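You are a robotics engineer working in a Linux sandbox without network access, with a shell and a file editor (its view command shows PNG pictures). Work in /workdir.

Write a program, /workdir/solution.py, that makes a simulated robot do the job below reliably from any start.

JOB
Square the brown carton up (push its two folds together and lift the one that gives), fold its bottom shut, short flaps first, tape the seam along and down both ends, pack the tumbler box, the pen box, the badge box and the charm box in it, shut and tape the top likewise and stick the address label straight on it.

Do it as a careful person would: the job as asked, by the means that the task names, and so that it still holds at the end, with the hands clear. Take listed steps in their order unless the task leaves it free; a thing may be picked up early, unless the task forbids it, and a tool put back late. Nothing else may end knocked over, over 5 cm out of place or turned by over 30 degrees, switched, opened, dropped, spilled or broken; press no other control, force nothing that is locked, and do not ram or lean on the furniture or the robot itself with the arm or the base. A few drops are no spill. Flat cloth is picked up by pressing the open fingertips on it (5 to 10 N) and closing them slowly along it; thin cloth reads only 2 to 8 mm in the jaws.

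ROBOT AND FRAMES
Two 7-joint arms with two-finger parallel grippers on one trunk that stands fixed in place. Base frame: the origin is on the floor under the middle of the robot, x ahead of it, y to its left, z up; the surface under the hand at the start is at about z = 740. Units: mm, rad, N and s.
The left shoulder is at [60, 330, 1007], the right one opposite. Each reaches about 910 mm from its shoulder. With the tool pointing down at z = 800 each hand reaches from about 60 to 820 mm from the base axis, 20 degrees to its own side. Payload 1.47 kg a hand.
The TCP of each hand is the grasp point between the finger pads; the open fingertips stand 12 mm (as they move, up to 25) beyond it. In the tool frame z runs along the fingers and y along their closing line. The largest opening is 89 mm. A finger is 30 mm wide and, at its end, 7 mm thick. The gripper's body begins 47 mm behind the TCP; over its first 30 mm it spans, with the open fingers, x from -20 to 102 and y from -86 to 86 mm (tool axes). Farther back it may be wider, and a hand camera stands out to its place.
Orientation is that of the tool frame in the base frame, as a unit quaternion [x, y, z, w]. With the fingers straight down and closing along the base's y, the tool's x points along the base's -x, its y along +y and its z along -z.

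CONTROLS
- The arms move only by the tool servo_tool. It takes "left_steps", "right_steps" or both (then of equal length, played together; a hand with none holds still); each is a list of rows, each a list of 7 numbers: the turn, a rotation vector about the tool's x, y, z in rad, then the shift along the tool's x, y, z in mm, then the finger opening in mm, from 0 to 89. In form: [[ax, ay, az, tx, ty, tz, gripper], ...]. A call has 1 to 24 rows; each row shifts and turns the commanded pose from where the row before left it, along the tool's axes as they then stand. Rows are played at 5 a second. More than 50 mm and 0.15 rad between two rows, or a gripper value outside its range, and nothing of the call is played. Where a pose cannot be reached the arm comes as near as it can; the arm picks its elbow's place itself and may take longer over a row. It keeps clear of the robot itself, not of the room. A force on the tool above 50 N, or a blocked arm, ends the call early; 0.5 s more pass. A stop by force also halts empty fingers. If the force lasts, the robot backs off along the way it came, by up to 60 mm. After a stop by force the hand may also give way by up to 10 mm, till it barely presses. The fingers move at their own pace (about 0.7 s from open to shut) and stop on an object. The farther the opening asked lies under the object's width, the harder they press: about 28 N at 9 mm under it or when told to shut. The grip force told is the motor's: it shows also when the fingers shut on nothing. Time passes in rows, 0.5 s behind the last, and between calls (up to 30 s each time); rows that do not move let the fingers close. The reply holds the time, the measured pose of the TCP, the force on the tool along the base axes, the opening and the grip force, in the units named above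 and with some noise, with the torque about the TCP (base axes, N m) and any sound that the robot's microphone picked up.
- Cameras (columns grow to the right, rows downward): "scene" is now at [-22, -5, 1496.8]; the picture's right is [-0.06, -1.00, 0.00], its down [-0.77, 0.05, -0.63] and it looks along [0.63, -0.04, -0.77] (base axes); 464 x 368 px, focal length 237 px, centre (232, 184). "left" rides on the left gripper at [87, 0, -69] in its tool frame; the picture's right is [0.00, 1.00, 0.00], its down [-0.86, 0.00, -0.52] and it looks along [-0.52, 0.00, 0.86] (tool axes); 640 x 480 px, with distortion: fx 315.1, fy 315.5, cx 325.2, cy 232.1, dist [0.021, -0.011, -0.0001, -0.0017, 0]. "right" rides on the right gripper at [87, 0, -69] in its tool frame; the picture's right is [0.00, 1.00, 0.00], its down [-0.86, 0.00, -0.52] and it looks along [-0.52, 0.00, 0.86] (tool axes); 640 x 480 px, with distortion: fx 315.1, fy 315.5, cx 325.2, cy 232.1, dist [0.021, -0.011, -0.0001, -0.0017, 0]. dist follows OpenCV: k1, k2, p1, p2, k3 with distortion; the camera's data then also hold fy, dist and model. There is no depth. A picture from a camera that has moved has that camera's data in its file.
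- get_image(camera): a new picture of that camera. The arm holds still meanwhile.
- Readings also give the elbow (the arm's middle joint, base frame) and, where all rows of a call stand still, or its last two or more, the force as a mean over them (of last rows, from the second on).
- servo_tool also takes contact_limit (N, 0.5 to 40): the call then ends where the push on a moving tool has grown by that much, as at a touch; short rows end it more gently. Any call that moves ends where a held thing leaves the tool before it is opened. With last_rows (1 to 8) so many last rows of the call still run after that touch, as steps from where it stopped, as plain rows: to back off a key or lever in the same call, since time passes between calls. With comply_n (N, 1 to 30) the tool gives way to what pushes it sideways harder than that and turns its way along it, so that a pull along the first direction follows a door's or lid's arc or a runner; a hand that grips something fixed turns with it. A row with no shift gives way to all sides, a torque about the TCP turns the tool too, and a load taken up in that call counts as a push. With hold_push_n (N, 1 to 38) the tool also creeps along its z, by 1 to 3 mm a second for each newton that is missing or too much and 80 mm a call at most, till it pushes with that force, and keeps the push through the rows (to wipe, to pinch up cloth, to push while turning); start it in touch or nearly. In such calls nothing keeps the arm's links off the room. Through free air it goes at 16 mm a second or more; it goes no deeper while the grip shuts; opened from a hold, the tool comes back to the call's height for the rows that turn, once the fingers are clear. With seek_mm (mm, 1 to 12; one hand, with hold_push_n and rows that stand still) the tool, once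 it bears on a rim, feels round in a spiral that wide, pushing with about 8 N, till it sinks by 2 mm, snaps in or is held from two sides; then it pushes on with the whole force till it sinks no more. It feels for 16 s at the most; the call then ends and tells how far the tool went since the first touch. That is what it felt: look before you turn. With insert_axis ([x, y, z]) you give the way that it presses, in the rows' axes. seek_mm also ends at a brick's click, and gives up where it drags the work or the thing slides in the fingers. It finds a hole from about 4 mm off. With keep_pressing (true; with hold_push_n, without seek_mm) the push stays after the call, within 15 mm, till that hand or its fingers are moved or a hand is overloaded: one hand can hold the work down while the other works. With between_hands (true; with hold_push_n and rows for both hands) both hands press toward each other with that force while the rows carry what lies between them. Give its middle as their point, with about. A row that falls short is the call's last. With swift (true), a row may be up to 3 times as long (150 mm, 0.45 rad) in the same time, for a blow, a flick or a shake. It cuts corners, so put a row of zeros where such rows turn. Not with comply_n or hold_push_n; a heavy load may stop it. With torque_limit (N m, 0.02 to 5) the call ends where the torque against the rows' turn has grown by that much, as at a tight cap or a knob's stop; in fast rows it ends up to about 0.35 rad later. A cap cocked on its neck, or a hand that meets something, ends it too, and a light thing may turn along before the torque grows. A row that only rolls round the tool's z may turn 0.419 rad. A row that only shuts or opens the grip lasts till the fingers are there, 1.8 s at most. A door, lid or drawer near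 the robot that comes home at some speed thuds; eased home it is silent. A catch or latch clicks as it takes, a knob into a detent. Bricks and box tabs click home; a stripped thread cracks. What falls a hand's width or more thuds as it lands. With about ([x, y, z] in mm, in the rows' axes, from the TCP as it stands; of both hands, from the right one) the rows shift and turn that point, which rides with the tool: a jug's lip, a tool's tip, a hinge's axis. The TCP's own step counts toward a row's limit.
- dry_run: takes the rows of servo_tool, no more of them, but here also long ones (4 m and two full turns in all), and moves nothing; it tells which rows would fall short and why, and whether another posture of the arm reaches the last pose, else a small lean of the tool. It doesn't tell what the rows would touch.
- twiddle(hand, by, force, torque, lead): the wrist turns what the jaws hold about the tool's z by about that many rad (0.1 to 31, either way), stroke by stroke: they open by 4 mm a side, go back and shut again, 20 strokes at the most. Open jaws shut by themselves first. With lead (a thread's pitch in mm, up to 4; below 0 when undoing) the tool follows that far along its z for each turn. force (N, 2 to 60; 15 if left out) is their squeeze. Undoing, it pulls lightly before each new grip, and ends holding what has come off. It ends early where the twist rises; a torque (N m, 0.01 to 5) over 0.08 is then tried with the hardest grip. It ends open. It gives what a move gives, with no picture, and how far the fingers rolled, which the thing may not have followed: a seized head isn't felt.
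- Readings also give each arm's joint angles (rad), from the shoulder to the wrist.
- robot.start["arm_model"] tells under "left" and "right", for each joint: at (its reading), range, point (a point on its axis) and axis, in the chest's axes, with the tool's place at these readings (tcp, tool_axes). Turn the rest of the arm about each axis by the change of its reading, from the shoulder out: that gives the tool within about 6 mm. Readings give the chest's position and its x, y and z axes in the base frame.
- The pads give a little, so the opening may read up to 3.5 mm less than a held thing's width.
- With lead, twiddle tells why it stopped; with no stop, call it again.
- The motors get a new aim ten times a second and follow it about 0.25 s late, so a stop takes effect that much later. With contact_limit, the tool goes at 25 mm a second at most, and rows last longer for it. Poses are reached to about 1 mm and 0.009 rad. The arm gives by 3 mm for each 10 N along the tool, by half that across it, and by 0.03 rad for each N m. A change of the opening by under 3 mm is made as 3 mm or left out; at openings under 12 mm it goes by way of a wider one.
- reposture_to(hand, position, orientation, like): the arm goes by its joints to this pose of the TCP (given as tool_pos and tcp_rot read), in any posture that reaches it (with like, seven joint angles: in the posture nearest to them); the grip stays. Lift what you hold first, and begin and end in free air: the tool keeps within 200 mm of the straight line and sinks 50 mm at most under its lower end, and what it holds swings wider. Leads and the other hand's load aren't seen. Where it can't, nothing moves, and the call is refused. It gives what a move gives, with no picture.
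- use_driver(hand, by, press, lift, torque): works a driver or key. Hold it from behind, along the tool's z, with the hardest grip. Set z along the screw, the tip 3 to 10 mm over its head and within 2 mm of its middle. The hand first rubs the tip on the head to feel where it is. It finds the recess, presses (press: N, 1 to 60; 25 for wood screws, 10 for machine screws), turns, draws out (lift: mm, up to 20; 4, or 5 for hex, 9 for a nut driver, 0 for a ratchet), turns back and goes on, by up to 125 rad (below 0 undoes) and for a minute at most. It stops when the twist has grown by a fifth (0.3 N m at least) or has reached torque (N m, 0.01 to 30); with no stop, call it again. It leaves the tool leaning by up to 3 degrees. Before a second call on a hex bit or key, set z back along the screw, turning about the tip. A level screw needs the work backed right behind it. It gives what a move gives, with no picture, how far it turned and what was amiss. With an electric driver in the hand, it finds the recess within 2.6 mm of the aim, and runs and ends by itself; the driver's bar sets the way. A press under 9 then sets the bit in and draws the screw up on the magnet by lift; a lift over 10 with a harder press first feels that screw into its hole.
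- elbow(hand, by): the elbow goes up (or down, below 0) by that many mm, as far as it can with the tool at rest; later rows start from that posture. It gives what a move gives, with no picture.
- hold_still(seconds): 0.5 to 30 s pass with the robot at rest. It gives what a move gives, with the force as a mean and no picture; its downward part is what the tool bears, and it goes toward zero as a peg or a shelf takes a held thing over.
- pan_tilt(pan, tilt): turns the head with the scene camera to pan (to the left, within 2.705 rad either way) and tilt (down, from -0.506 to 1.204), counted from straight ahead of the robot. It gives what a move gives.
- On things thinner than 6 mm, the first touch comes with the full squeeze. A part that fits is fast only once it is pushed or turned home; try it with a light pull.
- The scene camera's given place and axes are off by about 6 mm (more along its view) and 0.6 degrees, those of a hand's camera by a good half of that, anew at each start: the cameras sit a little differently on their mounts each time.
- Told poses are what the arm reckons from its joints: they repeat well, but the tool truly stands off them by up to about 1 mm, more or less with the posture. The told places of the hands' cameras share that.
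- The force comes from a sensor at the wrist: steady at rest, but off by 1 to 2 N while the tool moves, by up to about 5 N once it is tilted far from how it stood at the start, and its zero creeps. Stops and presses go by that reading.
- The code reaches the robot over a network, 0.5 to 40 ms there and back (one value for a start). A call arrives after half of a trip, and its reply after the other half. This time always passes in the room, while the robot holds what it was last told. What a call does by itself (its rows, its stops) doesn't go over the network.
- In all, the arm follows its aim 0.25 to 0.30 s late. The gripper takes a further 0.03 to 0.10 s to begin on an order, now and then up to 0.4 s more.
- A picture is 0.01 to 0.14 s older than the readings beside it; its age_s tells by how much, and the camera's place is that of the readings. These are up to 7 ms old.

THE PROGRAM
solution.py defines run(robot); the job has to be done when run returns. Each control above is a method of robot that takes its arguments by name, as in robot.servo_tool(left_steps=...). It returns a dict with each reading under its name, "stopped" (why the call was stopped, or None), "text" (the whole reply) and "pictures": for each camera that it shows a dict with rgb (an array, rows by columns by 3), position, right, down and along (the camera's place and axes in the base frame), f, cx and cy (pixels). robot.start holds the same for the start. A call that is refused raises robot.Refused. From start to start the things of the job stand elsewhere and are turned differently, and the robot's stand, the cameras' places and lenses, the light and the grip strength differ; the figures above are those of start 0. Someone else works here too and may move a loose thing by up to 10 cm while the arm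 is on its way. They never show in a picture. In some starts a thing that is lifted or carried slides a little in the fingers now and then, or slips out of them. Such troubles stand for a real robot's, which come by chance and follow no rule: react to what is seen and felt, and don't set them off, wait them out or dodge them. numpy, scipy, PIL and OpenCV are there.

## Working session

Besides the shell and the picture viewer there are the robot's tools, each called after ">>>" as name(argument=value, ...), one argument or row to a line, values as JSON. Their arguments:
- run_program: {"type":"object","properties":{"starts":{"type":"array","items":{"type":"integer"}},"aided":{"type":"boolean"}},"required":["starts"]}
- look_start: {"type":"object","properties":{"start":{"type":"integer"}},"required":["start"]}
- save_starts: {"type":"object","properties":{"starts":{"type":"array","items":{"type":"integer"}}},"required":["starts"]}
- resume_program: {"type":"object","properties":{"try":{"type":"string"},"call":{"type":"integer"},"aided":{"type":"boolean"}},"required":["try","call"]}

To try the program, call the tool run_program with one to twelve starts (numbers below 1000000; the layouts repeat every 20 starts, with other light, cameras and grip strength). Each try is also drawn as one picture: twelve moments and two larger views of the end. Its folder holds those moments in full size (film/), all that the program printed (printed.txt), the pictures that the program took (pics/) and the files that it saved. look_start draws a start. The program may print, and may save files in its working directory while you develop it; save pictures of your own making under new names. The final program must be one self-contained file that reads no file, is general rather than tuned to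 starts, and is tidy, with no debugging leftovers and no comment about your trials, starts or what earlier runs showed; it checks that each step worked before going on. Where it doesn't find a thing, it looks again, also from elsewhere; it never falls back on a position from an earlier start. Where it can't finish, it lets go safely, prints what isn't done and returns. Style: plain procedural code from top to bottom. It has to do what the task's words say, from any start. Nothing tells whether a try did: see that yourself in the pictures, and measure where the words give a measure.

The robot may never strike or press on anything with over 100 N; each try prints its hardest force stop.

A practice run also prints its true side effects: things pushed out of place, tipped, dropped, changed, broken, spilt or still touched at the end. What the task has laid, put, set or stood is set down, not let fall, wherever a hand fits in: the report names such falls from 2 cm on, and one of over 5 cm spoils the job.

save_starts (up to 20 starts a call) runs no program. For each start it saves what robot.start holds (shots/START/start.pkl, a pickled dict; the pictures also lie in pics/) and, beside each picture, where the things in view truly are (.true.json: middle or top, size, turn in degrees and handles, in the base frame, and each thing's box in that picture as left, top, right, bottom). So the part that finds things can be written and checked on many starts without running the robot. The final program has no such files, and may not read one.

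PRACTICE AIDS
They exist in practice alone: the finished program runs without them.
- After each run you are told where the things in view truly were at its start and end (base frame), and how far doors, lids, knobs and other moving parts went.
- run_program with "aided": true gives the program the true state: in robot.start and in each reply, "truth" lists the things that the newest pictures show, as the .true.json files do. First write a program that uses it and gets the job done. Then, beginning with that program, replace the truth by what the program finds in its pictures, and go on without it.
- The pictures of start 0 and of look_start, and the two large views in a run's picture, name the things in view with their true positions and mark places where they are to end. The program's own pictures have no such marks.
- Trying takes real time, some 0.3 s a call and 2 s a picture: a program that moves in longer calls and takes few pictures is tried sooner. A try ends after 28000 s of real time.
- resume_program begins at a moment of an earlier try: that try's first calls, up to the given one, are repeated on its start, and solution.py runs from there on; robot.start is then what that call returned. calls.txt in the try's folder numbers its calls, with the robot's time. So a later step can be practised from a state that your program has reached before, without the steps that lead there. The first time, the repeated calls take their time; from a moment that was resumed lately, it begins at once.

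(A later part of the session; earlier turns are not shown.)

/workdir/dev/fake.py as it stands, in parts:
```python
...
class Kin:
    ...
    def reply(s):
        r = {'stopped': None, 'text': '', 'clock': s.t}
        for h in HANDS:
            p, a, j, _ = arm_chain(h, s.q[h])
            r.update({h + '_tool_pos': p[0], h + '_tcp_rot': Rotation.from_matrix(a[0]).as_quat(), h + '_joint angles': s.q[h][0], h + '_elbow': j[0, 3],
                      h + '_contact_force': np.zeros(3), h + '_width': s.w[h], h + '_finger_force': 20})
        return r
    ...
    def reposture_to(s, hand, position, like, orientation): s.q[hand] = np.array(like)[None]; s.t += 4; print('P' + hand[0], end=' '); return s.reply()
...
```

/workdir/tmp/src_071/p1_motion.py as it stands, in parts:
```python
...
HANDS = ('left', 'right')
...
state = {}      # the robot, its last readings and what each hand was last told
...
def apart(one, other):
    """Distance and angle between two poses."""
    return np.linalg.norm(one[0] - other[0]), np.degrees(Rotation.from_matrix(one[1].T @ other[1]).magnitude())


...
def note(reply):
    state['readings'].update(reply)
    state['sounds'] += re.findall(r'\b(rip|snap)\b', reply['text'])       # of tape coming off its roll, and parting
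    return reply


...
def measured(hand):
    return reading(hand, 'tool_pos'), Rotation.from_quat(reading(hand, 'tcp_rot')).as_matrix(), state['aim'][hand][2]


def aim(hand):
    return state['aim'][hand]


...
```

```bash
cd /workdir/src; wc -l p*.py; cat p1_motion.py
```

```text
  491 p1_motion.py
  148 p2_vision.py
  174 p3_find.py
  325 p4_boxes.py
  365 p5_carton.py
  423 p6_tape.py
  100 p7_label.py
   38 p8_run.py
 2064 total
"""Makes up the order carton, packs it, tapes it and labels it.

Units are mm, N, s and degrees (joints in rad). A pose is (place of the TCP, tool axes, finger opening).
A step that cannot be finished raises RuntimeError with the reason.
"""
import itertools
import re

import cv2
import numpy as np
from scipy.spatial.transform import Rotation

X, Y, Z = np.eye(3)
HANDS = ('left', 'right')
SIDE = {'left': 1, 'right': -1}
TABLE = 740
EASY_POSTURE = np.array([0.6, -0.3, -0.4, 2.0, -0.2, 1.3, 0.0])
PARTS = {'gun': [((-88, -16), (135, 24, 48)), ((35, 10), (100, 100, 60)), ((110, -35), (100, 50, 60))],
         'label block': [((0, 0), (58, 96, 90)), ((0, 0), (117, 78, 92)), ((0, 0), (76, 116, 12))]}

state = {}      # the robot, its last readings and what each hand was last told
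things = {}     # name -> upright block on the table: place 'at', heading 'turn' and 'size'


# ---------------------------------------------------------------- geometry

def sin(angle):
    return np.sin(np.radians(angle))


def cos(angle):
    return np.cos(np.radians(angle))


def unit(vector):
    return np.asarray(vector, float) / np.linalg.norm(vector)


def heading(angle):
    return np.array([cos(angle), sin(angle), 0.0])


def bearing(vector):
    return np.degrees(np.arctan2(vector[1], vector[0]))


def wrap(angle, period=360):
    return (angle + period / 2) % period - period / 2


def spin(axis, angle):
    return Rotation.from_rotvec(unit(axis) * np.radians(angle)).as_matrix()


def frame(along, camera_side):
    """Tool axes with the fingers along one direction and the camera toward another."""
    z = unit(along)
    x = unit(camera_side - z * (camera_side @ z))
    return np.column_stack([x, np.cross(z, x), z])


def point(place, height):
    return np.array([place[0], place[1], height], float)


def block(place, turn, size):
    return {'at': point(place, TABLE), 'turn': turn, 'size': np.array(size, float)}


def finger_length(opening):
    """How far the fingertips stand beyond the TCP."""
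    return np.interp(opening, [0, 30, 45, 60, 75, 89], [25, 24.3, 23, 21, 17.5, 12])


def tips_at(place, axes, opening):
    return place - finger_length(opening) * axes[:, 2], axes, opening


def tips_on(place, normal, axes, opening):
    """The pose in which the fingertips, their middle over a place, just touch a face with that normal."""
    stand_off = 15 * abs(normal @ axes[:, 0]) + (7 + opening / 2) * abs(normal @ axes[:, 1])
    return tips_at(place + stand_off * normal, axes, opening)


def shifted(pose, by):
    return (pose[0] + by, *pose[1:])


def opened(pose, opening):
    return pose[0], pose[1], opening


def between(start, goal, count):
    turn = Rotation.from_matrix(start[1].T @ goal[1]).as_rotvec()
    return [(start[0] + (goal[0] - start[0]) * k / count,
             start[1] @ Rotation.from_rotvec(turn * k / count).as_matrix(), goal[2]) for k in range(1, count + 1)]


def apart(one, other):
    """Distance and angle between two poses."""
    return np.linalg.norm(one[0] - other[0]), np.degrees(Rotation.from_matrix(one[1].T @ other[1]).magnitude())


def rows_needed(start, goal, step, twist):
    distance, angle = apart(start, goal)
    return int(max(distance / step, angle / twist)) + 1


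def filled_in(path):
    poses = [path[0]]
    for start, goal in zip(path, path[1:]):
        poses += between(start, goal, rows_needed(start, goal, 40, 8))
    return poses


# ---------------------------------------------------------------- room to move

def hand_points(opening, load=()):
    """Points on the skin of the hand and of what it carries, in tool axes."""
    tip, half = finger_length(opening), opening / 2
    parts = [((-15, 15), (half, half + 8), (tip - 22, tip)), ((-15, 15), (half, half + 16), (tip - 42, tip - 22)),
             ((-15, 15), (0, half + 42), (-47, -33)), ((-30, 30), (0, 52), (-150, -47)),
             ((30, 105), (0, 16), (-95, -62)), ((-58, -30), (0, 25), (-115, -80)), ((-40, 40), (0, 40), (-285, -150))]
    points = []
    for part in parts:
        ticks = [np.linspace(low, high, int((high - low) / 28) + 2) for low, high in part]
        points.append(np.stack(np.meshgrid(*ticks), -1).reshape(-1, 3))
    points = np.vstack(points)
    return np.vstack([points, points * [1, -1, 1], np.reshape(load, (-1, 3))])


def gaps(points, blocks):
    """The distance of each point from the nearest block, below 0 inside."""
    nearest = np.full(points.shape[:-1], 999.0)
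    for thing in blocks:
        along, offset = heading(thing['turn']), points - thing['at']
        outside = np.stack([abs(offset @ along) - thing['size'][0] / 2,
                            abs(offset @ np.cross(Z, along)) - thing['size'][1] / 2, offset[..., 2] - thing['size'][2]])
        nearest = np.minimum(nearest, np.linalg.norm(np.maximum(outside, 0), axis=0) + np.minimum(outside.max(0), 0))
    return nearest


def parts_of(name, thing):
    return [block(thing['at'] + spin(Z, thing['turn']) @ point(middle, 0), thing['turn'], size)
            for middle, size in PARTS.get(name, [((0, 0), thing['size'])])]


def others(*names):
    return state['fixtures'] + [part for name, thing in things.items() if name not in names for part in parts_of(name, thing)]


def swept(poses, load=()):
    return np.vstack([place + hand_points(opening, load) @ axes.T for place, axes, opening in poses])


def points_of(thing):
    """Points all through a block."""
    ticks = [np.linspace(-side / 2, side / 2, int(side / 25) + 2) for side in thing['size']]
    local = np.stack(np.meshgrid(*ticks), -1).reshape(-1, 3) + thing['size'][2] / 2 * Z
    return thing['at'] + local @ spin(Z, thing['turn']).T


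def clearance(poses, blocks, load=()):
    return gaps(swept(poses, load), blocks).min()


# ---------------------------------------------------------------- the arms' joints

def arm_chain(hand, postures):
    """Tool place, tool axes, joint places and joint axes for each row of joint angles."""
    model = state['model'][hand]
    axes, origin = np.tile(np.eye(3), (len(postures), 1, 1)), np.tile(state['chest'], (len(postures), 1))
    places, directions = [], []
    for axis, place, angle in zip(model['axis'], model['point'], (postures - model['at']).T[:, :, None, None]):
        places.append(axes @ place + origin)
        directions.append(axes @ axis)
        skew = np.cross(np.eye(3), unit(axis))
        axes = axes @ (np.eye(3) + np.sin(angle) * skew + (1 - np.cos(angle)) * (skew @ skew))
        origin = places[-1] - axes @ place
    return axes @ model['tcp'] + origin, axes @ model['tool_axes'].T, np.stack(places, 1), np.stack(directions, 1)


def solve_arm(hand, pose, postures, rounds):
    """Draws each posture to the pose by the least change; gives the postures, their misses and joint places."""
    limits = state['model'][hand]['range']
    for _ in range(rounds):
        place, axes, joints, directions = arm_chain(hand, postures)
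        error = np.c_[(pose[0] - place) / 300, np.cross(axes, pose[1], axisa=1, axisb=0).sum(1) / 2]
        jacobian = np.concatenate([np.cross(directions, place[:, None] - joints) / 300, directions], 2)
        normal = jacobian.transpose(0, 2, 1) @ jacobian + 1e-3 * np.eye(6)
        change = (jacobian @ np.linalg.solve(normal, error[..., None]))[..., 0]
        change *= np.minimum(1, 0.4 / (1e-9 + abs(change).max(1)))[:, None]
        postures = np.clip(postures + change, *limits.T)
    place, axes, joints, _ = arm_chain(hand, postures)
    return postures, np.linalg.norm(pose[0] - place, axis=1) + 100 * np.linalg.norm(axes - pose[1], axis=(1, 2)), joints


def ease(hand, postures, path):
    """How well the arm follows a path from each posture: about its least margin to a joint limit, in rad."""
    low, high = state['model'][hand]['range'].T.copy()
    low[5] = -1.4       # a wrist bent back farther brings the hand close to the forearm
    score = np.full(len(postures), 0.5)
    for pose in filled_in(path):
        after, miss, joints = solve_arm(hand, pose, postures, 3)
        forearm = np.linspace(joints[:, 3], joints[:, 5], 5)
        score = np.min([score, np.minimum(after - low, high - after).min(1) - np.maximum(0, miss - 2) / 10,
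                        0.9 - abs(after - postures).max(1), (joints[:, 3, 2] - 880) / 300, (joints[:, 5, 2] - TABLE - 60) / 100,
                        (gaps(forearm, others()).min(0) - 50) / 100], axis=0)
        postures = after
    return score


def postures_for(hand, path, count=120):
    """Postures at the start of a path, each with its ease."""
    seeds = np.random.default_rng(0).uniform(-1, 1, (count, 7)) * [1.2, 0.8, 1.2, 0.6, 2.8, 1.5, 2.8]
    postures, miss, _ = solve_arm(hand, path[0], EASY_POSTURE + seeds, 30)
    postures = postures[miss < 2]
    return postures, ease(hand, postures, path) if len(postures) else np.zeros(0)


def reachable(hand, path, margin=0.15):
    if any(stretch(hand, pose) > 730 for pose in path):
        return False
    return max(postures_for(hand, path, 60)[1], default=0) > margin


def shoulder(hand):
    return state['chest'] + state['model'][hand]['point'][0]


def stretch(hand, pose):
    """The distance of the wrist from the shoulder."""
    return np.linalg.norm(pose[0] - 247 * pose[1][:, 2] - shoulder(hand))


# ---------------------------------------------------------------- readings and moves

def note(reply):
    state['readings'].update(reply)
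    state['sounds'] += re.findall(r'\b(rip|snap)\b', reply['text'])       # of tape coming off its roll, and parting
    return reply


def reading(hand, name):
    return np.array(state['readings'][hand + '_' + name], float)


def measured(hand):
    return reading(hand, 'tool_pos'), Rotation.from_quat(reading(hand, 'tcp_rot')).as_matrix(), state['aim'][hand][2]


def aim(hand):
    return state['aim'][hand]


def force(hand):
    return reading(hand, 'contact_force')


def wait(seconds):
    note(state['robot'].hold_still(seconds=seconds))


def begin(robot):
    state.update(robot=robot, readings=dict(robot.start), chest=np.array(robot.start['chest position'], float),
                 aim={hand: (None, None, 89) for hand in HANDS}, load={hand: () for hand in HANDS}, fixtures=[], touches=[],
                 sounds=[], slide=0, camera_error={hand: np.zeros(3) for hand in HANDS},
                 tints={camera: [] for camera in (*HANDS, 'scene')})
    things.clear()
    state['model'] = {hand: {key: np.array(value, float) for key, value in robot.start['arm_model'][hand].items()}
                      for hand in HANDS}
    state['aim'] = {hand: measured(hand) for hand in HANDS}


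def rows_of(poses):
    return [np.r_[Rotation.from_matrix(a[1].T @ b[1]).as_rotvec(), a[1].T @ (b[0] - a[0]), b[2]].tolist()
            for a, b in zip(poses, poses[1:])]


def move(paths, step=40, twist=7.5, resumes=4, **limits):
    """Takes one hand or both through their lists of poses. Gives why it was stopped, or None.

    The robot also stops where open fingertips lose touch with a thing; then the move goes on.
    Any stop eases both hands, so one that was holding the work down is made to press again.
    """
    poses = {hand: [aim(hand)] for hand in paths}
    for goals in zip(*paths.values()):
        count = max(rows_needed(poses[hand][-1], goal, step, twist) for hand, goal in zip(paths, goals))
        for hand, goal in zip(paths, goals):
            poses[hand] += between(poses[hand][-1], goal, count)
    for first in range(0, min(map(len, poses.values())) - 1, 24):
        rows = {}
        for hand in paths:
            part = poses[hand][first:first + 25]
            rows[hand + '_steps'] = rows_of(part)
            state['aim'][hand] = part[-1]
        reply = note(state['robot'].servo_tool(**rows, **limits))
        if reply['stopped']:
            pressing = {hand: [aim(hand)] for hand in HANDS if hand not in paths and apart(aim(hand), measured(hand))[0] > 3}
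            state['aim'] = {hand: measured(hand) for hand in HANDS}
            if pressing and resumes:
                move(pressing, 5, twist, resumes - 1)
            lost = re.search(r'row (\d+) \((\w+) hand\): the held thing left', reply['stopped'])
            if lost and resumes and not len(state['load'][lost[2]]):
                return move({hand: poses[hand][first + int(lost[1]):] for hand in paths}, step, twist, resumes - 1, **limits)
            return reply['stopped']
        for hand in paths:
            distance, angle = apart(aim(hand), measured(hand))
            if max(distance, 2 * angle) > 10 + 3 * np.linalg.norm(force(hand)):
                state['aim'][hand] = measured(hand)
                if 'the other arm' in reply['text']:
                    part_elbows()
                return 'the %s arm fell short' % hand
    return None


def go(hand, *path, **options):
    return move({hand: path}, **options)


def insist(stopped):
    if stopped:
        raise RuntimeError('a move was stopped: ' + stopped)


def both(pose_of, *stages, **options):
    """Moves both hands through the same stages; pose_of(hand, *stage) is a hand's pose at a stage."""
    return move({hand: [pose_of(hand, *stage) for stage in stages] for hand in HANDS}, **options)


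def bear_down(hand, pose, newtons):
    """Presses down at a pose with that force; gives how far above the pose the hand stays."""
    depth = 0
    for _ in range(7):
        go(hand, shifted(pose, -depth * Z), step=8)
        missing = newtons - force(hand)[2]
        if abs(missing) < 2:
            break
        depth += np.clip(0.6 * missing, -7, 7)
    return measured(hand)[0][2] - pose[0][2]


def back_off(hand, *path):
    """A move away from a touch, slow at first."""
    stopped = go(hand, path[0], step=15)
    return go(hand, *path) if stopped or path[1:] else None


def set_jaws(hand, opening):
    if go(hand, opened(aim(hand), opening)):
        go(hand, opened(aim(hand), opening))


def raised(hand, pose, height):
    """The pose lifted to a height, and drawn toward the shoulder as far as the arm's length demands."""
    pose = shifted(pose, max(0, height - pose[0][2]) * Z)
    for _ in range(40):
        if stretch(hand, pose) > 670:
            pose = shifted(pose, 10 * unit(point(shoulder(hand) - pose[0] + 247 * pose[1][:, 2], 0)))
    return pose


def way_over(hand, start, goal):
    """The lowest way from one pose to another that keeps the hand and its load off everything."""
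    load = state['load'][hand]
    room = min(25, clearance([start, goal], others(), load) - 2)
    way = [start, goal]
    for height in range(880, 1240, 50):
        if clearance(filled_in(way), others(), load) >= room:
            break
        way = [start, raised(hand, start, height), opened(raised(hand, goal, height), goal[2]), goal]
    return way


def swing_room(hand, *postures):
    """The hand's least clearance while the joints turn evenly from one posture to the next."""
    postures = [reading(hand, 'joint angles'), *postures]
    places, axes, _, _ = arm_chain(hand, np.vstack([np.linspace(a, b, 16) for a, b in zip(postures, postures[1:])]))
    return clearance([(place, axis, 89) for place, axis in zip(places, axes)], others(), state['load'][hand])


def swing(hand, posture, halvings=2):
    """Turns the joints evenly to a posture, in halves where the robot refuses the whole swing."""
    place, axes, _, _ = arm_chain(hand, posture[None])
    try:
        note(state['robot'].reposture_to(hand=hand, position=place[0].tolist(), like=posture.tolist(),
                                         orientation=Rotation.from_matrix(axes[0]).as_quat().tolist()))
    except state['robot'].Refused:
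        halfway = (reading(hand, 'joint angles') + posture) / 2
        return halvings > 0 and swing(hand, halfway, halvings - 1) and swing(hand, posture, halvings - 1)
    state['aim'][hand] = measured(hand)
    return True


def posture_like(hand, pose, posture):
    return solve_arm(hand, pose, posture[None], 30)[0][0]


def swing_like(hand, pose, posture):
    """Turns the arm by its joints to a pose or above it, in about the given posture, if there is room for that."""
    goals = [posture_like(hand, shifted(pose, height * Z), posture) for height in (0, 100, 200)]
    upright = (reading(hand, 'joint angles') + goals[0]) / 2
    upright[[1, 3]] = 0, 2.4        # the upper arm straight up and the forearm level
    ways = [[goal] for goal in goals] + [[upright, goal] for goal in goals]
    return any(swing_room(hand, *way) > 25 and all(swing(hand, stage) for stage in way) for way in ways)


def swing_to(hand, path, tried):
    """Turns the arm by its joints to the start of a path, into a posture not yet tried that can follow the rest."""
    room = min(35, swing_room(hand, reading(hand, 'joint angles')) - 3)
    postures, scores = postures_for(hand, path)
    costs = (0.03 * abs(postures - reading(hand, 'joint angles')).sum(1) + 0.05 * abs(postures - EASY_POSTURE)[:, :4].sum(1)
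             - scores)
    refused = []
    for posture in [postures[index] for index in np.argsort(costs) if scores[index] > 0.05]:
        if any(abs(posture - other).max() < 0.5 for other in tried + refused) or swing_room(hand, posture) < room:
            continue
        if swing(hand, posture):
            tried.append(posture)
            return True
        refused.append(posture)
        if len(refused) > 3:
            break
    return False


def change_posture(hand, path, tried):
    """High above the table, swings the arm into a posture from which it can follow the path, and goes to its start."""
    reach_of_load = np.linalg.norm(np.reshape(state['load'][hand], (-1, 3)), axis=1).max(initial=0)
    height = TABLE + 100 + max(170, things['carton']['size'][2] if 'carton' in things else 0, reach_of_load)
    if aim(hand)[0][2] < height - 30:
        go(hand, raised(hand, aim(hand), height))
    home = (np.array([380, 400 * SIDE[hand], height]), *path[0][1:])
    places = [home, path[0]] if reach_of_load else [path[0], home]
    for toward in (0, 90, -90):
        for entry in [raised(hand, pose, height + more) for more in (0, 150) for pose in places]:
            way = way_over(hand, entry, path[0])
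            if swing_to(hand, way + path[1:], tried):
                return go(hand, *way)
        swing_to(hand, [(home[0] + 130 * Z, frame(X - Z, heading(toward)), 89)], [])
    return go(hand, *way_over(hand, aim(hand), path[0]))


def can_follow(hand, path):
    """Whether the arm as it stands gets along a path, both by its model and by the robot's dry run."""
    poses = [aim(hand), *path]
    return (ease(hand, reading(hand, 'joint angles')[None], poses)[0] > 0.03
            and 'fall short' not in state['robot'].dry_run(**{hand + '_steps': rows_of(poses)[:24]})['text'])


def travel(hand, *path):
    """Brings the hand through free air to the first pose of a path, in a posture that can follow the rest.

    Gives why it was stopped, or None.
    """
    path, stopped, tried = list(path), 'short', []
    way = way_over(hand, aim(hand), path[0])
    if ease(hand, reading(hand, 'joint angles')[None], way + path[1:])[0] > 0.12:
        stopped = go(hand, *way[1:])
    for _ in range(4):
        arrived = not stopped and (len(path) == 1 or can_follow(hand, path[1:]))
        blocked = stopped and 'short' not in stopped
        if arrived or blocked:
            break
        stopped = change_posture(hand, path, tried)
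    return stopped


def set_elbow(hand, height):
    note(state['robot'].elbow(hand=hand, by=float(np.clip(height - reading(hand, 'elbow')[2], -300, 300))))


def part_elbows():
    """Raises an elbow that has swung in toward the other arm."""
    for hand in HANDS:
        if SIDE[hand] * reading(hand, 'elbow')[1] < 230:
            set_elbow(hand, 1320)


def park(hand):
    """Takes the hand to its own side, out of the other's way and out of the head camera's view."""
    place = np.array([330, 520 * SIDE[hand] - 60, 1020.0])
    travel(hand, (place, frame(-Z + 0.4 * X, heading(-60 * SIDE[hand])), aim(hand)[2]))


def take_posture(hand, pose, posture):
    """Brings the hand high above a pose, with the arm in about the given posture."""
    go(hand, raised(hand, aim(hand), 1020))
    if not swing_like(hand, raised(hand, pose, 1020), posture):
        park(hand)
        swing_like(hand, raised(hand, pose, 1020), posture)
```

```bash
cd /workdir/src; cat p6_tape.py
```

```text
# ---------------------------------------------------------------- taping

GUN_TILT = 43       # of the fingers from the normal of the gun's side; the handle then rests against the palm
GRIPPING_POSTURE = np.array([-0.6, -0.3, 0.1, 2.4, 0.9, 0.7, 1.7])
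TAPING_POSTURE = np.array([1.3, -1.05, -1.0, 2.2, -1.3, 0.8, 0.0])       # the elbow out to the right
BRIDGING_POSTURE = np.array([0.7, 0.2, 0.15, 1.9, 0.15, 0.5, -0.3])        # the left elbow high, clear of the right wrist
ROLLER = 11         # its radius
PUSH = 10           # on the roller
SLID_TO_BUTT = 80   # how far forward the gun sits when the jaws hold only its butt


def gun_pose(roller, ahead, up):
    """The hand on the gun's handle, from the roller's place, the way that the gun points, and the side of its roll."""
    side = np.cross(ahead, up)
    return roller - 187 * ahead + 33.5 * up + side, frame(ahead * sin(GUN_TILT) - side * cos(GUN_TILT), -ahead), 0


def resting_gun_pose(gun):
    ahead, up = heading(gun['turn']), heading(gun['turn'] + 90)
    return gun_pose(gun['at'] + 141.5 * ahead - 50.5 * up + 31.5 * Z, ahead, up)


def carrying_pose():
    """The gun still on its side, high up to the right of the carton and well inside the table's edge."""
    return gun_pose(np.array([max(640, state['table'][0] + 370), -600, 1020]), X, Y)


def taping_pose(along, height, angle):
    """The roller at a place over the seam, with the gun at an angle to the seam."""
    seam = heading(things['carton']['turn'])
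    ahead = -seam * cos(angle) - Z * sin(angle)
    return gun_pose(in_carton(along, 0, height) - state['slide'] * ahead, ahead, Z * cos(angle) - seam * sin(angle))


def hovering_pose(top, angle):
    """The gun well above the right end of the carton, turned about the grip."""
    return taping_pose(-170 - 190 * cos(angle + 10), top + 260 - 190 * sin(angle + 10), angle)


def taping_stages(top):
    """The roller's way up the right end, along the seam and down the left end: place, height, gun angle, face's slope.

    The gun points into each face, since a push across it would pry the jaws open.
    """
    end = LENGTH / 2 + ROLLER
    return ([(-end, top - depth, 143, 180) for depth in (42, 31, 20, 8)]
            + [(along, top + ROLLER, np.interp(along, [-120, 0, 120], [108, 88, 50]), 90) for along in np.linspace(-114, 114, 11)]
            + [(end, top - depth, 12, 0) for depth in (6, 18, 30, 42)])


def approach_path(top):
    along, height, angle, _ = taping_stages(top)[0]
    return [hovering_pose(top, angle), taping_pose(along - 30, top + 50, angle), taping_pose(along - 30, height, angle)]


def leaving_path(top, along, height, angle):
    """Off the face that the roller is on, and up. A level gun would bring the wrist against the left shoulder."""
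    away = np.sign(along) * (height < top)
    return [taping_pose(along + 12 * away, height + 15 * (not away), angle), taping_pose(along + 12 * away, top + 45, max(angle, 35))]


def stroke_path(top):
    stages = [stage[:3] for stage in taping_stages(top)]
    return approach_path(top) + [taping_pose(*stage) for stage in stages] + leaving_path(top, *stages[-1])


def has_gun():
    """A twist can wedge the handle, so that the jaws stand wider than it is."""
    return 18 < reading('right', 'width') < 45 and reading('right', 'finger_force') > 8


def gun_is_seated():
    """The butt of a gun that sits well is right in front of the hand's camera, in deep shade."""
    view = picture('right')
    return np.mean((abs(wrap(view['hue'] - COLOURS['gun'][0])) < 25) & (view['saturation'] > 0.3)) > 0.075


def butt_pose(gun, camera_side, lean, rise=0):
    """The hand on the butt of a gun that rests on its nose at an angle rise. The fingers point toward the nose by lean."""
    ahead, up = heading(gun['turn']), heading(gun['turn'] + 90 - 180 * gun['form'])
    grip = spin(np.cross(Z, ahead), rise) @ (33 * Z - (262 + rise / 4) * ahead)
    return gun['at'] + 150 * ahead - 16 * up + grip, frame(ahead * sin(lean) - Z * cos(lean), camera_side * ahead), 0


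def gun_lane():
    """Where a gun that lay badly is put straight, clear of the carton and of the table's edges."""
    near, left = state['table']
    return dict(block((max(560, near + 270), max(-620, left - 1060)), 0, state['gun home']['size']), form=0)


def is_handy(path):
    """Whether the right hand gets along a path at the gun, with the arm neither stretched nor folded up."""
    return (all(270 < stretch('right', pose) < 695 for pose in path)
            and clearance(filled_in(path), others('gun')) > 8 + 10 * state['touches'].count('gun') and reachable('right', path))


def hanging_gun(side):
    """The room that a gun takes up which hangs by its butt, in tool axes."""
    return np.vstack([cuboid((70, 130, 285)) @ spin(Y, -side * angle) for angle in (0, 25, 50)])


def lay_hanging_gun(side):
    """Swings a gun that hangs by its butt past plumb and lays it down over its nose.

    The hand draws back as it sinks, or the nose would stub on the table.
    """
    lane = gun_lane()
    arc = [shifted(butt_pose(lane, -side, np.interp(rise, [0, 70], [25, 70]), rise), np.interp(rise, [40, 80], [-40, 40]) * X)
           for rise in range(80, -1, -10)]
    if has_gun():
        insist(travel('right', shifted(arc[0], 50 * Z), *arc) and has_gun())
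    for pose in arc:
        for drawn_back in (0,) if pose is arc[-1] else (0, 15, 30):
            if not has_gun() or not go('right', shifted(pose, -drawn_back * X), step=10, twist=4, contact_limit=15):
                break
    things['gun'] = lane


def flip_gun(side):
    """Lifts the gun by its butt and lays it on its other side."""
    things.pop('gun')
    state['load']['right'] = hanging_gun(side)
    go('right', raised('right', aim('right'), TABLE + 340), step=12)
    lay_hanging_gun(side)


def turn_gun_round():
    """Takes a gun that lies badly by its butt, and flips it or draws it straight. One out of reach is slid nearer first."""
    gun, lane = things['gun'], gun_lane()
    for lean, side in itertools.product((40, 15, -10, -30), (-1, 1)):
        grip, flip = opened(butt_pose(gun, side, lean), 56), gun['form'] and lean == 40
        drawn = [dict(gun, at=lane['at'], turn=turn) for turn in np.linspace(wrap(gun['turn']), 0, 7)]
        onward = [raised('right', grip, TABLE + 340)] if flip else [butt_pose(stage, side, lean) for stage in drawn]
        path = [over(grip), grip, *onward]
        if is_handy(path):
            break
    else:
        way = lane['at'] - gun['at']
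        return slide('gun', [way * min(1, most / np.linalg.norm(way)) for most in (160, 80)], 10)
    insist(travel('right', *path))
    found = match(picture('right'), 'gun', [forms_of('gun')[gun['form']][1]], gun['at'], [gun['turn']])
    if found['seen'] > 0.5 and np.linalg.norm(found['at'] - gun['at']) < 20:
        grip = opened(butt_pose(dict(gun, at=found['at'], turn=found['turn']), side, lean), 56)
    if go('right', over(grip), grip, contact_limit=8):
        state['touches'].append('gun')
    else:
        set_jaws('right', 0)
    if has_gun() and flip:
        flip_gun(side)
    elif has_gun():
        go('right', *onward, step=12, twist=5, contact_limit=15)
        things['gun'] = drawn[-1]
    release('right', 56)
    back_off('right', over(aim('right')))


def tip_gun_over(view):
    """Draws a gun that stands on its edge over by the top of its roll, which is sought at both ends of the handle."""
    handle = things['gun']
    ahead = max(heading(handle['turn']), -heading(handle['turn']), key=lambda way: sample(
        view, coloured(view, 'tape'), handle['at'] + 70 * Z + np.linspace(80, 130, 12)[:, None] * way).sum())
    middle = handle['at'] + 115 * ahead
    for way in (np.cross(ahead, Z), np.cross(Z, ahead)):
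        if on_table(middle + 90 * way) and gaps((middle + 70 * way + 20 * Z)[None], others('gun'))[0] > 15:
            things['gun'] = block(middle + 14 * way, bearing(ahead), (100, 30, 108))
            return slide('gun', [65 * way - 9 * Z], 8)
    raise RuntimeError('there is no room to lay the tape gun on its side')


def take_gun():
    """Grips the gun by its handle, coming down behind the roll, and lifts it."""
    for _ in range(8):
        view = find('gun')
        gun = things['gun']
        if gun['form'] == 2:
            tip_gun_over(view)
            continue
        rest = opened(resting_gun_pose(gun), 56)
        ready = shifted(over(rest, 20), 125 * Z)
        path = [ready, rest, raised('right', rest, 1000), carrying_pose()]
        if not is_home(gun) and (gun['form'] or not is_handy(path)):
            turn_gun_round()
            continue
        swing_like('right', carrying_pose(), GRIPPING_POSTURE)
        insist(travel('right', *path))
        found = match(picture('right'), 'gun', [forms_of('gun')[0][1]], gun['at'], [gun['turn']])
        if found['seen'] < 0.15 or np.linalg.norm(found['at'] - gun['at']) > 20:
            continue
        if not (go('right', shifted(ready, -85 * Z), step=25) or go('right', over(rest, 20), rest, contact_limit=8)):
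            set_jaws('right', 0)
            if holds('right', 23) and not go('right', shifted(aim('right'), 50 * Z), step=8) and holds('right', 23):
                body = np.vstack([points_of(part) for part in parts_of('gun', things.pop('gun'))])
                state['load']['right'], state['slide'] = (body - rest[0]) @ rest[1], 0
                return
        set_jaws('right', 56)
        back_off('right', over(aim('right'), 20), ready)
    raise RuntimeError('the tape gun could not be picked up')


def lay_gun_down():
    """Lays the gun at its own place, or in the lane if it hangs by its butt."""
    rest = resting_gun_pose(state['gun home'])
    if has_gun() and state['slide'] == SLID_TO_BUTT:
        state['load']['right'] = hanging_gun(1)
        swing_like('right', shifted(carrying_pose(), 70 * Z), GRIPPING_POSTURE)
        lay_hanging_gun(1)
    elif has_gun():
        swing_like('right', carrying_pose(), GRIPPING_POSTURE)
        above = [raised('right', rest, 1000), shifted(rest, 60 * Z)]
        stopped = travel('right', *above, rest) or go('right', above[1], step=30)
        insist(has_gun() and stopped)
        if has_gun():
            lower('right', rest)
    release('right', 56)
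    things.setdefault('gun', state['gun home'])
    back_off('right', over(aim('right'), 20), raised('right', over(aim('right'), 20), 950))


def is_home(gun):
    home = state['gun home']
    return gun['form'] == 0 and np.linalg.norm(gun['at'] - home['at']) < 25 and abs(wrap(gun['turn'] - home['turn'])) < 15


def keep_gun_at_home():
    """Looks whether the gun lies where it belongs, and brings it there if it slipped from the hand."""
    for _ in range(4):
        find('gun')
        if is_home(things['gun']):
            return
        take_gun()
        lay_gun_down()
    raise RuntimeError('the tape gun could not be put back')


def holding_pose(top):
    """The fingertips stand apart; on a single point the carton would swivel under the roller's last push."""
    return tips_on(in_carton(68, 65, top), Z, pitched(heading(things['carton']['turn'] - 40), 35), 30)


def bridge_flaps(top):
    """The left fingertips press both long flaps shut, one on each side of the seam."""
    seam = heading(things['carton']['turn'])
    path = [tips_on(in_carton(70, 0, top + height), Z, pitched(seam, pitch), 76)
            for height, pitch in ((85, 60), (0, 60), (-5, 48), (-8, 35))]
    make_way('left', *path)
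    take_posture('left', path[0], BRIDGING_POSTURE)
    insist(travel('left', *path, holding_pose(top), shifted(holding_pose(top), 120 * Z)))
    set_elbow('left', 1300)
    insist(go('left', *path[1:], step=7, twist=4))
    if bear_down('left', shifted(path[-1], 8 * Z), 23) > 7:
        raise RuntimeError('the flaps do not lie flat')


def hold_beside_seam(top):
    """The left fingertips leave the seam to the gun and hold the carton down by its far flap."""
    pose = holding_pose(top)
    back_off('left', shifted(aim('left'), 35 * Z))
    insist(go('left', opened(shifted(pose, 35 * Z), 76), shifted(pose, 25 * Z)))
    bear_down('left', pose, 24)


def push_on(normal):
    return (force('right') - state['tare']) @ normal


def roll(stages, extra):
    """Rolls along one face with an even push. Gives the depth, beyond the arm's give, that this took."""
    seam = heading(things['carton']['turn'])
    for along, height, angle, slope in stages:
        normal = seam * cos(slope) + Z * sin(slope)
        give = 0.7 + 1.1 * sin(angle + 10 - slope) ** 2       # mm per N
        state['roller at'] = along, height, angle
        for _ in range(5):
            insist(go('right', shifted(taping_pose(along, height, angle), -(PUSH * give + extra) * normal), step=6, twist=3))
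            missing = PUSH - push_on(normal)
            if reading('right', 'width') > 23.5:
                missing = min(missing, 0)
            extra += 0.7 * missing * give
            if abs(extra) > 20 or reading('right', 'width') > 28:
                raise RuntimeError('the gun or the carton has shifted')
            if missing < 1.5:
                break
    return extra


def allow_for_slide(extra):
    """A roller that meets the carton early shows that the gun has slid forward in the jaws."""
    early = max(0, -3 - extra)
    state['slide'] += early
    if state['slide'] > 28:
        raise RuntimeError('the gun has slid too far in the jaws')
    return extra + early


def check_tape_runs():
    """The tape does not take under a roller that stands askew."""
    if 'rip' not in state['sounds']:
        raise RuntimeError('no tape comes off the roll')
    state['sounds'] = [sound for sound in state['sounds'] if sound != 'rip']


def round_corner(along, height, angle):
    """Carries the last push on toward an edge, so that the roller goes over it by itself."""
    pressed = aim('right')[0] - taping_pose(*state['roller at'])[0]
    state['roller at'] = along, height, angle
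    insist(go('right', shifted(taping_pose(along, height, angle), pressed), step=4, twist=3))


def poise_gun(top):
    """Brings the gun over the right end, in the posture in which the arm can make the whole stroke."""
    entry = hovering_pose(top, 60)
    insist(go('right', raised('right', aim('right'), 1000), carrying_pose(), step=30))
    if not swing_like('right', entry, TAPING_POSTURE):
        insist(change_posture('right', [entry, *stroke_path(top)], []))
    insist(go('right', entry, approach_path(top)[0]))
    if not has_gun():
        raise RuntimeError('the gun has slipped from the hand')
    set_elbow('right', 1075)
    wait(0.5)
    state['tare'] = force('right')      # the gun's weight, and the sensor's zero at this tilt


def touch_right_end(top):
    """Comes down beside the right end and feels for it with the roller. Gives how much farther it is than it seemed."""
    along, height, angle, _ = taping_stages(top)[0]
    hover, above, beside = approach_path(top)
    insist(go('right', hover, above, step=25))
    state['roller at'] = along - 30, height, angle
    insist(go('right', beside, contact_limit=7))
    go('right', taping_pose(along + 12, height, angle), step=3, contact_limit=4)
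    state['sounds'] = []
    return 3 + (measured('right')[0] - taping_pose(along, height, angle)[0]) @ heading(things['carton']['turn'])


def run_tape(top):
    """The roller comes clear of each edge before it is pushed onto the next face; pushed into an edge it would jam."""
    stages = taping_stages(top)
    roll(stages[:4], allow_for_slide(touch_right_end(top)) - 5)
    for height in range(2, 40, 5):
        round_corner(stages[0][0], top + height, 135)
        if height > ROLLER and push_on(-heading(things['carton']['turn'])) < 2:
            break
    check_tape_runs()
    insist(go('right', taping_pose(stages[4][0], top + max(height, ROLLER + 4), stages[4][2]), step=6, twist=3))
    extra = allow_for_slide(roll(stages[4:10], -2))
    check_tape_runs()
    hold_beside_seam(top)
    allow_for_slide(roll(stages[10:-4], extra))
    check_tape_runs()
    round_corner(LENGTH / 2 + 6, top + ROLLER, 32)
    along, height, angle, _ = stages[-4]
    insist(go('right', taping_pose(along + 8, top + 3, 22), taping_pose(along + 8, height, angle), step=4, twist=3))
    roll(stages[-4:], -2)
    if 'snap' in state['sounds']:
        raise RuntimeError('the tape parted on the way')


def lift_gun(top):
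    """Draws the gun off the carton, which cuts the tape, and takes it back above it, under the left arm."""
    if has_gun() and not gun_is_seated():
        state['slide'] = SLID_TO_BUTT
    if 'roller at' in state:
        along, height, angle = state.pop('roller at')
        offset = measured('right')[0] - taping_pose(along, height, angle)[0]
        path = [shifted(pose, point(offset, max(0, offset[2]))) for pose in leaving_path(top, along, height, angle)]
        if back_off('right', *path):
            go('right', taping_pose(along + 6 * np.sign(along), top + 60, max(angle, 50)), step=10, twist=4)
        go('right', raised('right', taping_pose(min(along, -60), top + 90, max(angle, 35)), top), hovering_pose(top, 60))


def tape_share(view, places):
    """The share of these places in line with the seam at which the tape stands out from the card beside it."""
    across = heading(things['carton']['turn'] - 90)
    points = np.array([[place + offset * across for offset in (-12, -6, 6, 12, -56, -46, 46, 56)] for place in places])
    saturation, value = (np.median(sample(view, view[key], points).reshape(-1, 2, 4), axis=2) for key in ('saturation', 'value'))
    return np.mean((saturation[:, 0] > saturation[:, 1] + 0.08) | (value[:, 0] > 1.12 * value[:, 1]))


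def is_taped(top):
    """Looks at the seam and at both ends."""
    size = (LENGTH, WIDTH, top - TABLE)
    state['carton forms'] = [(size, [(cuboid(size), 1), (cuboid((LENGTH - 20, 56, 0), foot=size[2]), 0)])]
    if tape_share(find_carton(), [in_carton(along, 0, top) for along in range(-110, 111, 10)]) < 0.85:
        state['carton forms'] = [folded_form(top)]
        things['carton']['size'][2] += 60
        return False
    for hand, aside in (('right', 85), ('left', -40)):
        tail = [in_carton(SIDE[hand] * LENGTH / 2, 0, top - depth) for depth in range(12, 41, 4)]
        if tape_share(look(hand, tail[-1], 260, 45, aside), tail) < 0.85:
            return False
    return True


def tape_seam(top):
    """A stroke that was broken off is made again; from the third on, how the tape looks decides alone."""
    for stroke in range(7):
        persist(bridge_flaps, top)
        things['carton']['size'][2] = top - TABLE
        take_gun()
        try:
            poise_gun(top)
            run_tape(top)
            finished = True
        except RuntimeError as trouble:
            print('A stroke of tape was broken off: %s.' % trouble)
            finished = stroke >= 2
        lift_gun(top)
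        lay_gun_down()
        back_off('left', shifted(aim('left'), 100 * Z))
        things['carton']['size'][2] += 60       # flaps that the tape does not hold spring up
        try:
            keep_gun_at_home()
        except RuntimeError as trouble:
            if has_gun():
                raise
            print('The tape gun is not back in its place: %s.' % trouble)
        taped = is_taped(top)
        centre_carton(top)
        if taped and finished:
            return
    raise RuntimeError('the tape does not run along the seam and down both ends')
```

```bash
cd /workdir/src; grep -n "swing" p[2-58]*.py p7*.py; cat p8_run.py; cat d0_debug.py | head -60; cat ../dev/all.sh
```

```text
# ---------------------------------------------------------------- the job

def let_go():
    """Sets down whatever is still held and takes both hands away."""
    if state.get('carton held'):
        move({hand: [shifted(aim(hand), (TABLE + 60 - aim(hand)[0][2]) * Z)] for hand in HANDS}, contact_limit=5)
        release_carton()
    if 'gun home' in state and 'gun' not in things:
        lay_gun_down()
    for hand in HANDS:
        if len(state['load'][hand]):
            lower(hand, shifted(aim(hand), (TABLE + 50 - aim(hand)[0][2]) * Z))
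            release(hand, reading(hand, 'width') + 12)
        back_off(hand, raised(hand, aim(hand), 1020))
        park(hand)


def run(robot):
    begin(robot)
    steps = [('finding the things', survey), ('choosing a place to work', choose_work_place),
             ('squaring the carton up', square_up), ('standing it on its top flaps', stand_carton),
             ('folding the bottom', fold_flaps, INVERTED), ('taping the bottom', tape_seam, INVERTED),
             ('turning the carton over', flip_carton), ('packing the boxes', pack_boxes),
             ('folding the top', fold_flaps, UPRIGHT), ('taping the top', tape_seam, UPRIGHT),
             ('sticking the label on', stick_label)]
    try:
        while steps:
            steps[0][1](*steps[0][2:])
            steps.pop(0)
        print('The carton is packed, taped and labelled.')
    except Exception as trouble:
        print('Stopped: %s. Not done: %s.' % (trouble, ', '.join(step[0] for step in steps)))
    try:
        let_go()
    except Exception as trouble:
        print('The hands could not be parked: %s.' % trouble)


# ---------------------------------------------------------------- development only
import json, time, sys, traceback
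np.set_printoptions(precision=1, suppress=True, linewidth=200)
LOG = open('log.txt', 'w')
TRUE = {}
def log(*a):
    print('%.0f' % state['readings'].get('clock', 0), *a, file=LOG, flush=True)
def save(camera, name):
    c = state['robot'].get_image(camera=camera)['pictures'][camera]
    cv2.imwrite(name + '.png', c['rgb'][..., ::-1])
    json.dump({k: (v.tolist() if hasattr(v, 'tolist') else v) for k, v in c.items() if k != 'rgb'}, open(name + '.json', 'w'))
_move, _change_posture, _spot, _picture = move, change_posture, spot, picture
def caller():
    f = sys._getframe(2); names = []
    while f and len(names) < 2:
        if f.f_code.co_name not in ('go', 'move', '<lambda>', 'both', 'wrapped', '<listcomp>'): names.append(f.f_code.co_name)
        f = f.f_back
    return '<'.join(names)
def move(paths, *a, **k):
    if len(a) > 2: log('RESUMED', list(paths), str(state['readings']['stopped'])[:70], *[force(h) for h in paths])
    r = _move(paths, *a, **k)
    log(caller(), *['%s %s F%s w%.1f' % (h[0], measured(h)[0].round().astype(int), force(h), reading(h, 'width')) + (' g%.0f' % reading(h, 'finger_force') if 'gun' not in things and h == 'right' else '') for h in paths], *(['| l %s F%s T%s' % (measured('left')[0], force('left'), (reading('left', 'torque') * 10))] if 'roller at' in state and 'left' not in paths else []), state['readings'].get('text', '').partition('heard')[2].strip().split('\n')[0][:40], ('STOP ' + r[:110]) if r else '')
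    if r and 'short' in r: log('   joints', [reading(h, 'joint angles').round(2).tolist() for h in paths], [p[-1][0] for p in paths.values()], state['readings']['text'].split('head pan')[-1][20:250].strip())
    return r
def change_posture(hand, path, tried):
    q = reading(hand, 'joint angles'); r = _change_posture(hand, path, tried); log('POSTURE', hand, q, reading(hand, 'joint angles'), r or ''); return r
COUNT = [0]
def picture(camera):
    robot = state['robot']
    class Spy:
        def get_image(self, camera):
            r = robot.get_image(camera=camera); c = r['pictures'][camera]; COUNT[0] += 1; name = 'v%02d' % COUNT[0]
            cv2.imwrite(name + '.png', c['rgb'][..., ::-1])
            json.dump(dict({k: (v.tolist() if hasattr(v, 'tolist') else v) for k, v in c.items() if k != 'rgb'}, camera=camera), open(name + '.json', 'w'))
            TRUE.clear(); TRUE.update({t['name'].replace('brown carton ', ''): t for t in r.get('truth', [])})
            return r
    state['robot'] = Spy()
    try: return _picture(camera)
    finally: state['robot'] = robot
def spot(view, name):
    f = _spot(view, name); t = TRUE.get({'gun': 'blue tape gun'}.get(name, name)); s = ''
    if t and 'centre' in t: s = 'true %s %s' % (t['centre'], t['yaw'])
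    if name == 'carton' and 'left wall' in TRUE and 'right wall' in TRUE and 'brown carton' in TRUE:
        s = 'true %s %s ' % ((np.array(TRUE['left wall']['centre']) + TRUE['right wall']['centre']) / 2, TRUE['brown carton']['yaw'] + 180) + ' '.join('%s=%.0f' % (''.join(w[0] if w != 'back' else 'k' for w in n.split()), t['now']) for n, t in sorted(TRUE.items()) if 'now' in t)
    log('SPOT v%02d' % COUNT[0], name, f and '%s %.1f form %d %s' % (f['at'][:2], f['turn'], f['form'], 'clear' if f['clear'] else 'UNCLEAR'), s)
    return f
def traced(f):
    def wrapped(*a, **k):
        log('==', f.__name__, *[x for x in a if isinstance(x, (str, int, float, tuple)) and len(str(x)) < 40])
        try: r = f(*a, **k)
        except Exception as e: log('RAISED', f.__name__, repr(e)[:200], '' if isinstance(e, RuntimeError) else traceback.format_exc()); raise
        if isinstance(r, (bool, np.bool_, float)): log('   ->', f.__name__, r if isinstance(r, (bool, np.bool_)) else round(r, 1))
        if f.__name__ in KEEP: dump(f.__name__)
        return r
    return wrapped
KEEP = ('survey', 'choose_work_place', 'square_up', 'stand_carton', 'fold_flaps', 'tape_seam', 'flip_carton', 'pack_boxes', 'pack', 'stick_label')
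def dump(name):
    wait(0.5)
#!/bin/bash
cd /workdir/dev; export OMP_NUM_THREADS=1; (python3 fake.py 0 1 2 3 4 5 6 7 8 9 > ../tmp/f0.txt 2>&1 &  python3 fake.py 10 11 12 13 14 15 16 17 18 19 > ../tmp/f1.txt 2>&1; wait); cat ../tmp/f0.txt ../tmp/f1.txt | sed 's/The carton is packed, taped and labelled./OK/; s/Not done.*//; s/the \(left\|right\) arm/\1/g; s/change_posture/cp/g' | grep -v "^   sim" | cut -c1-400
```

```bash
cd /workdir/src; python3 - <<'E'
s=open('p1_motion.py').read()
old='''def move(paths, step=40, twist=7.5, resumes=4, **limits):
    """Takes one hand or both through their lists of poses. Gives why it was stopped, or None.

    The robot also stops where open fingertips lose touch with a thing; then the move goes on.
    Any stop eases both hands, so one that was holding the work down is made to press again.
    """
'''
new='''def press_again(moved, resumes=4):
    """Any stop eases both hands, so one that was holding the work down is made to press again."""
    pressing = {hand: [aim(hand)] for hand in HANDS if hand not in moved and apart(aim(hand), measured(hand))[0] > 3}
    state['aim'] = {hand: measured(hand) for hand in HANDS}
    if pressing and resumes:
        move(pressing, 5, 7.5, resumes - 1)


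def move(paths, step=40, twist=7.5, resumes=4, **limits):
    """Takes one hand or both through their lists of poses. Gives why it was stopped, or None.

    The robot also stops where open fingertips lose touch with a thing; then the move goes on.
    """
'''
assert old in s; s=s.replace(old,new)
old='''            pressing = {hand: [aim(hand)] for hand in HANDS if hand not in paths and apart(aim(hand), measured(hand))[0] > 3}
            state['aim'] = {hand: measured(hand) for hand in HANDS}
            if pressing and resumes:
                move(pressing, 5, twist, resumes - 1)
'''
new='''            press_again(paths, resumes)
'''
assert old in s; s=s.replace(old,new)
old='''        note(state['robot'].reposture_to(hand=hand, position=place[0].tolist(), like=posture.tolist(),
                                         orientation=Rotation.from_matrix(axes[0]).as_quat().tolist()))
'''
new='''        reply = note(state['robot'].reposture_to(hand=hand, position=place[0].tolist(), like=posture.tolist(),
                                                 orientation=Rotation.from_matrix(axes[0]).as_quat().tolist()))
'''
assert old in s; s=s.replace(old,new)
old='''    state['aim'][hand] = measured(hand)
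    return True


def posture_like'''
new='''    if reply['stopped']:
        press_again([hand])
    state['aim'][hand] = measured(hand)
    return not reply['stopped']


def posture_like'''
assert old in s; s=s.replace(old,new)
open('p1_motion.py','w').write(s)
E
cat mk.sh; cd ../runs; ls -d 080*; head -5 080_start254/calls.txt; grep -h reposture 080_*/calls.txt | cut -c1-200 | head -5; grep -h reposture 080_*/calls.txt | grep -i "stop\|refus" | cut -c1-220 | sed 's/^ *[0-9]* *//' | awk '{$1=""; print}' | sort | uniq -c | sort -rn | head
```

```text
#!/bin/bash
cd /workdir/src; cat "$@" > ../solution.py; python3 -m py_compile ../solution.py; python3 undefined.py ../solution.py; date
080_start241
080_start243
080_start244
080_start246
080_start247
080_start254
080_start256
080_start258
080_start259
080_start262
080_start265
080_start269
1 3.8 s servo_tool
2 7.6 s servo_tool
3 7.6 s get_image
4 12.9 s servo_tool
5 12.9 s get_image
12 29.4 s reposture_to
35 89.6 s reposture_to
74 181.4 s reposture_to
77 187.0 s reposture_to
108 251.8 s reposture_to
```

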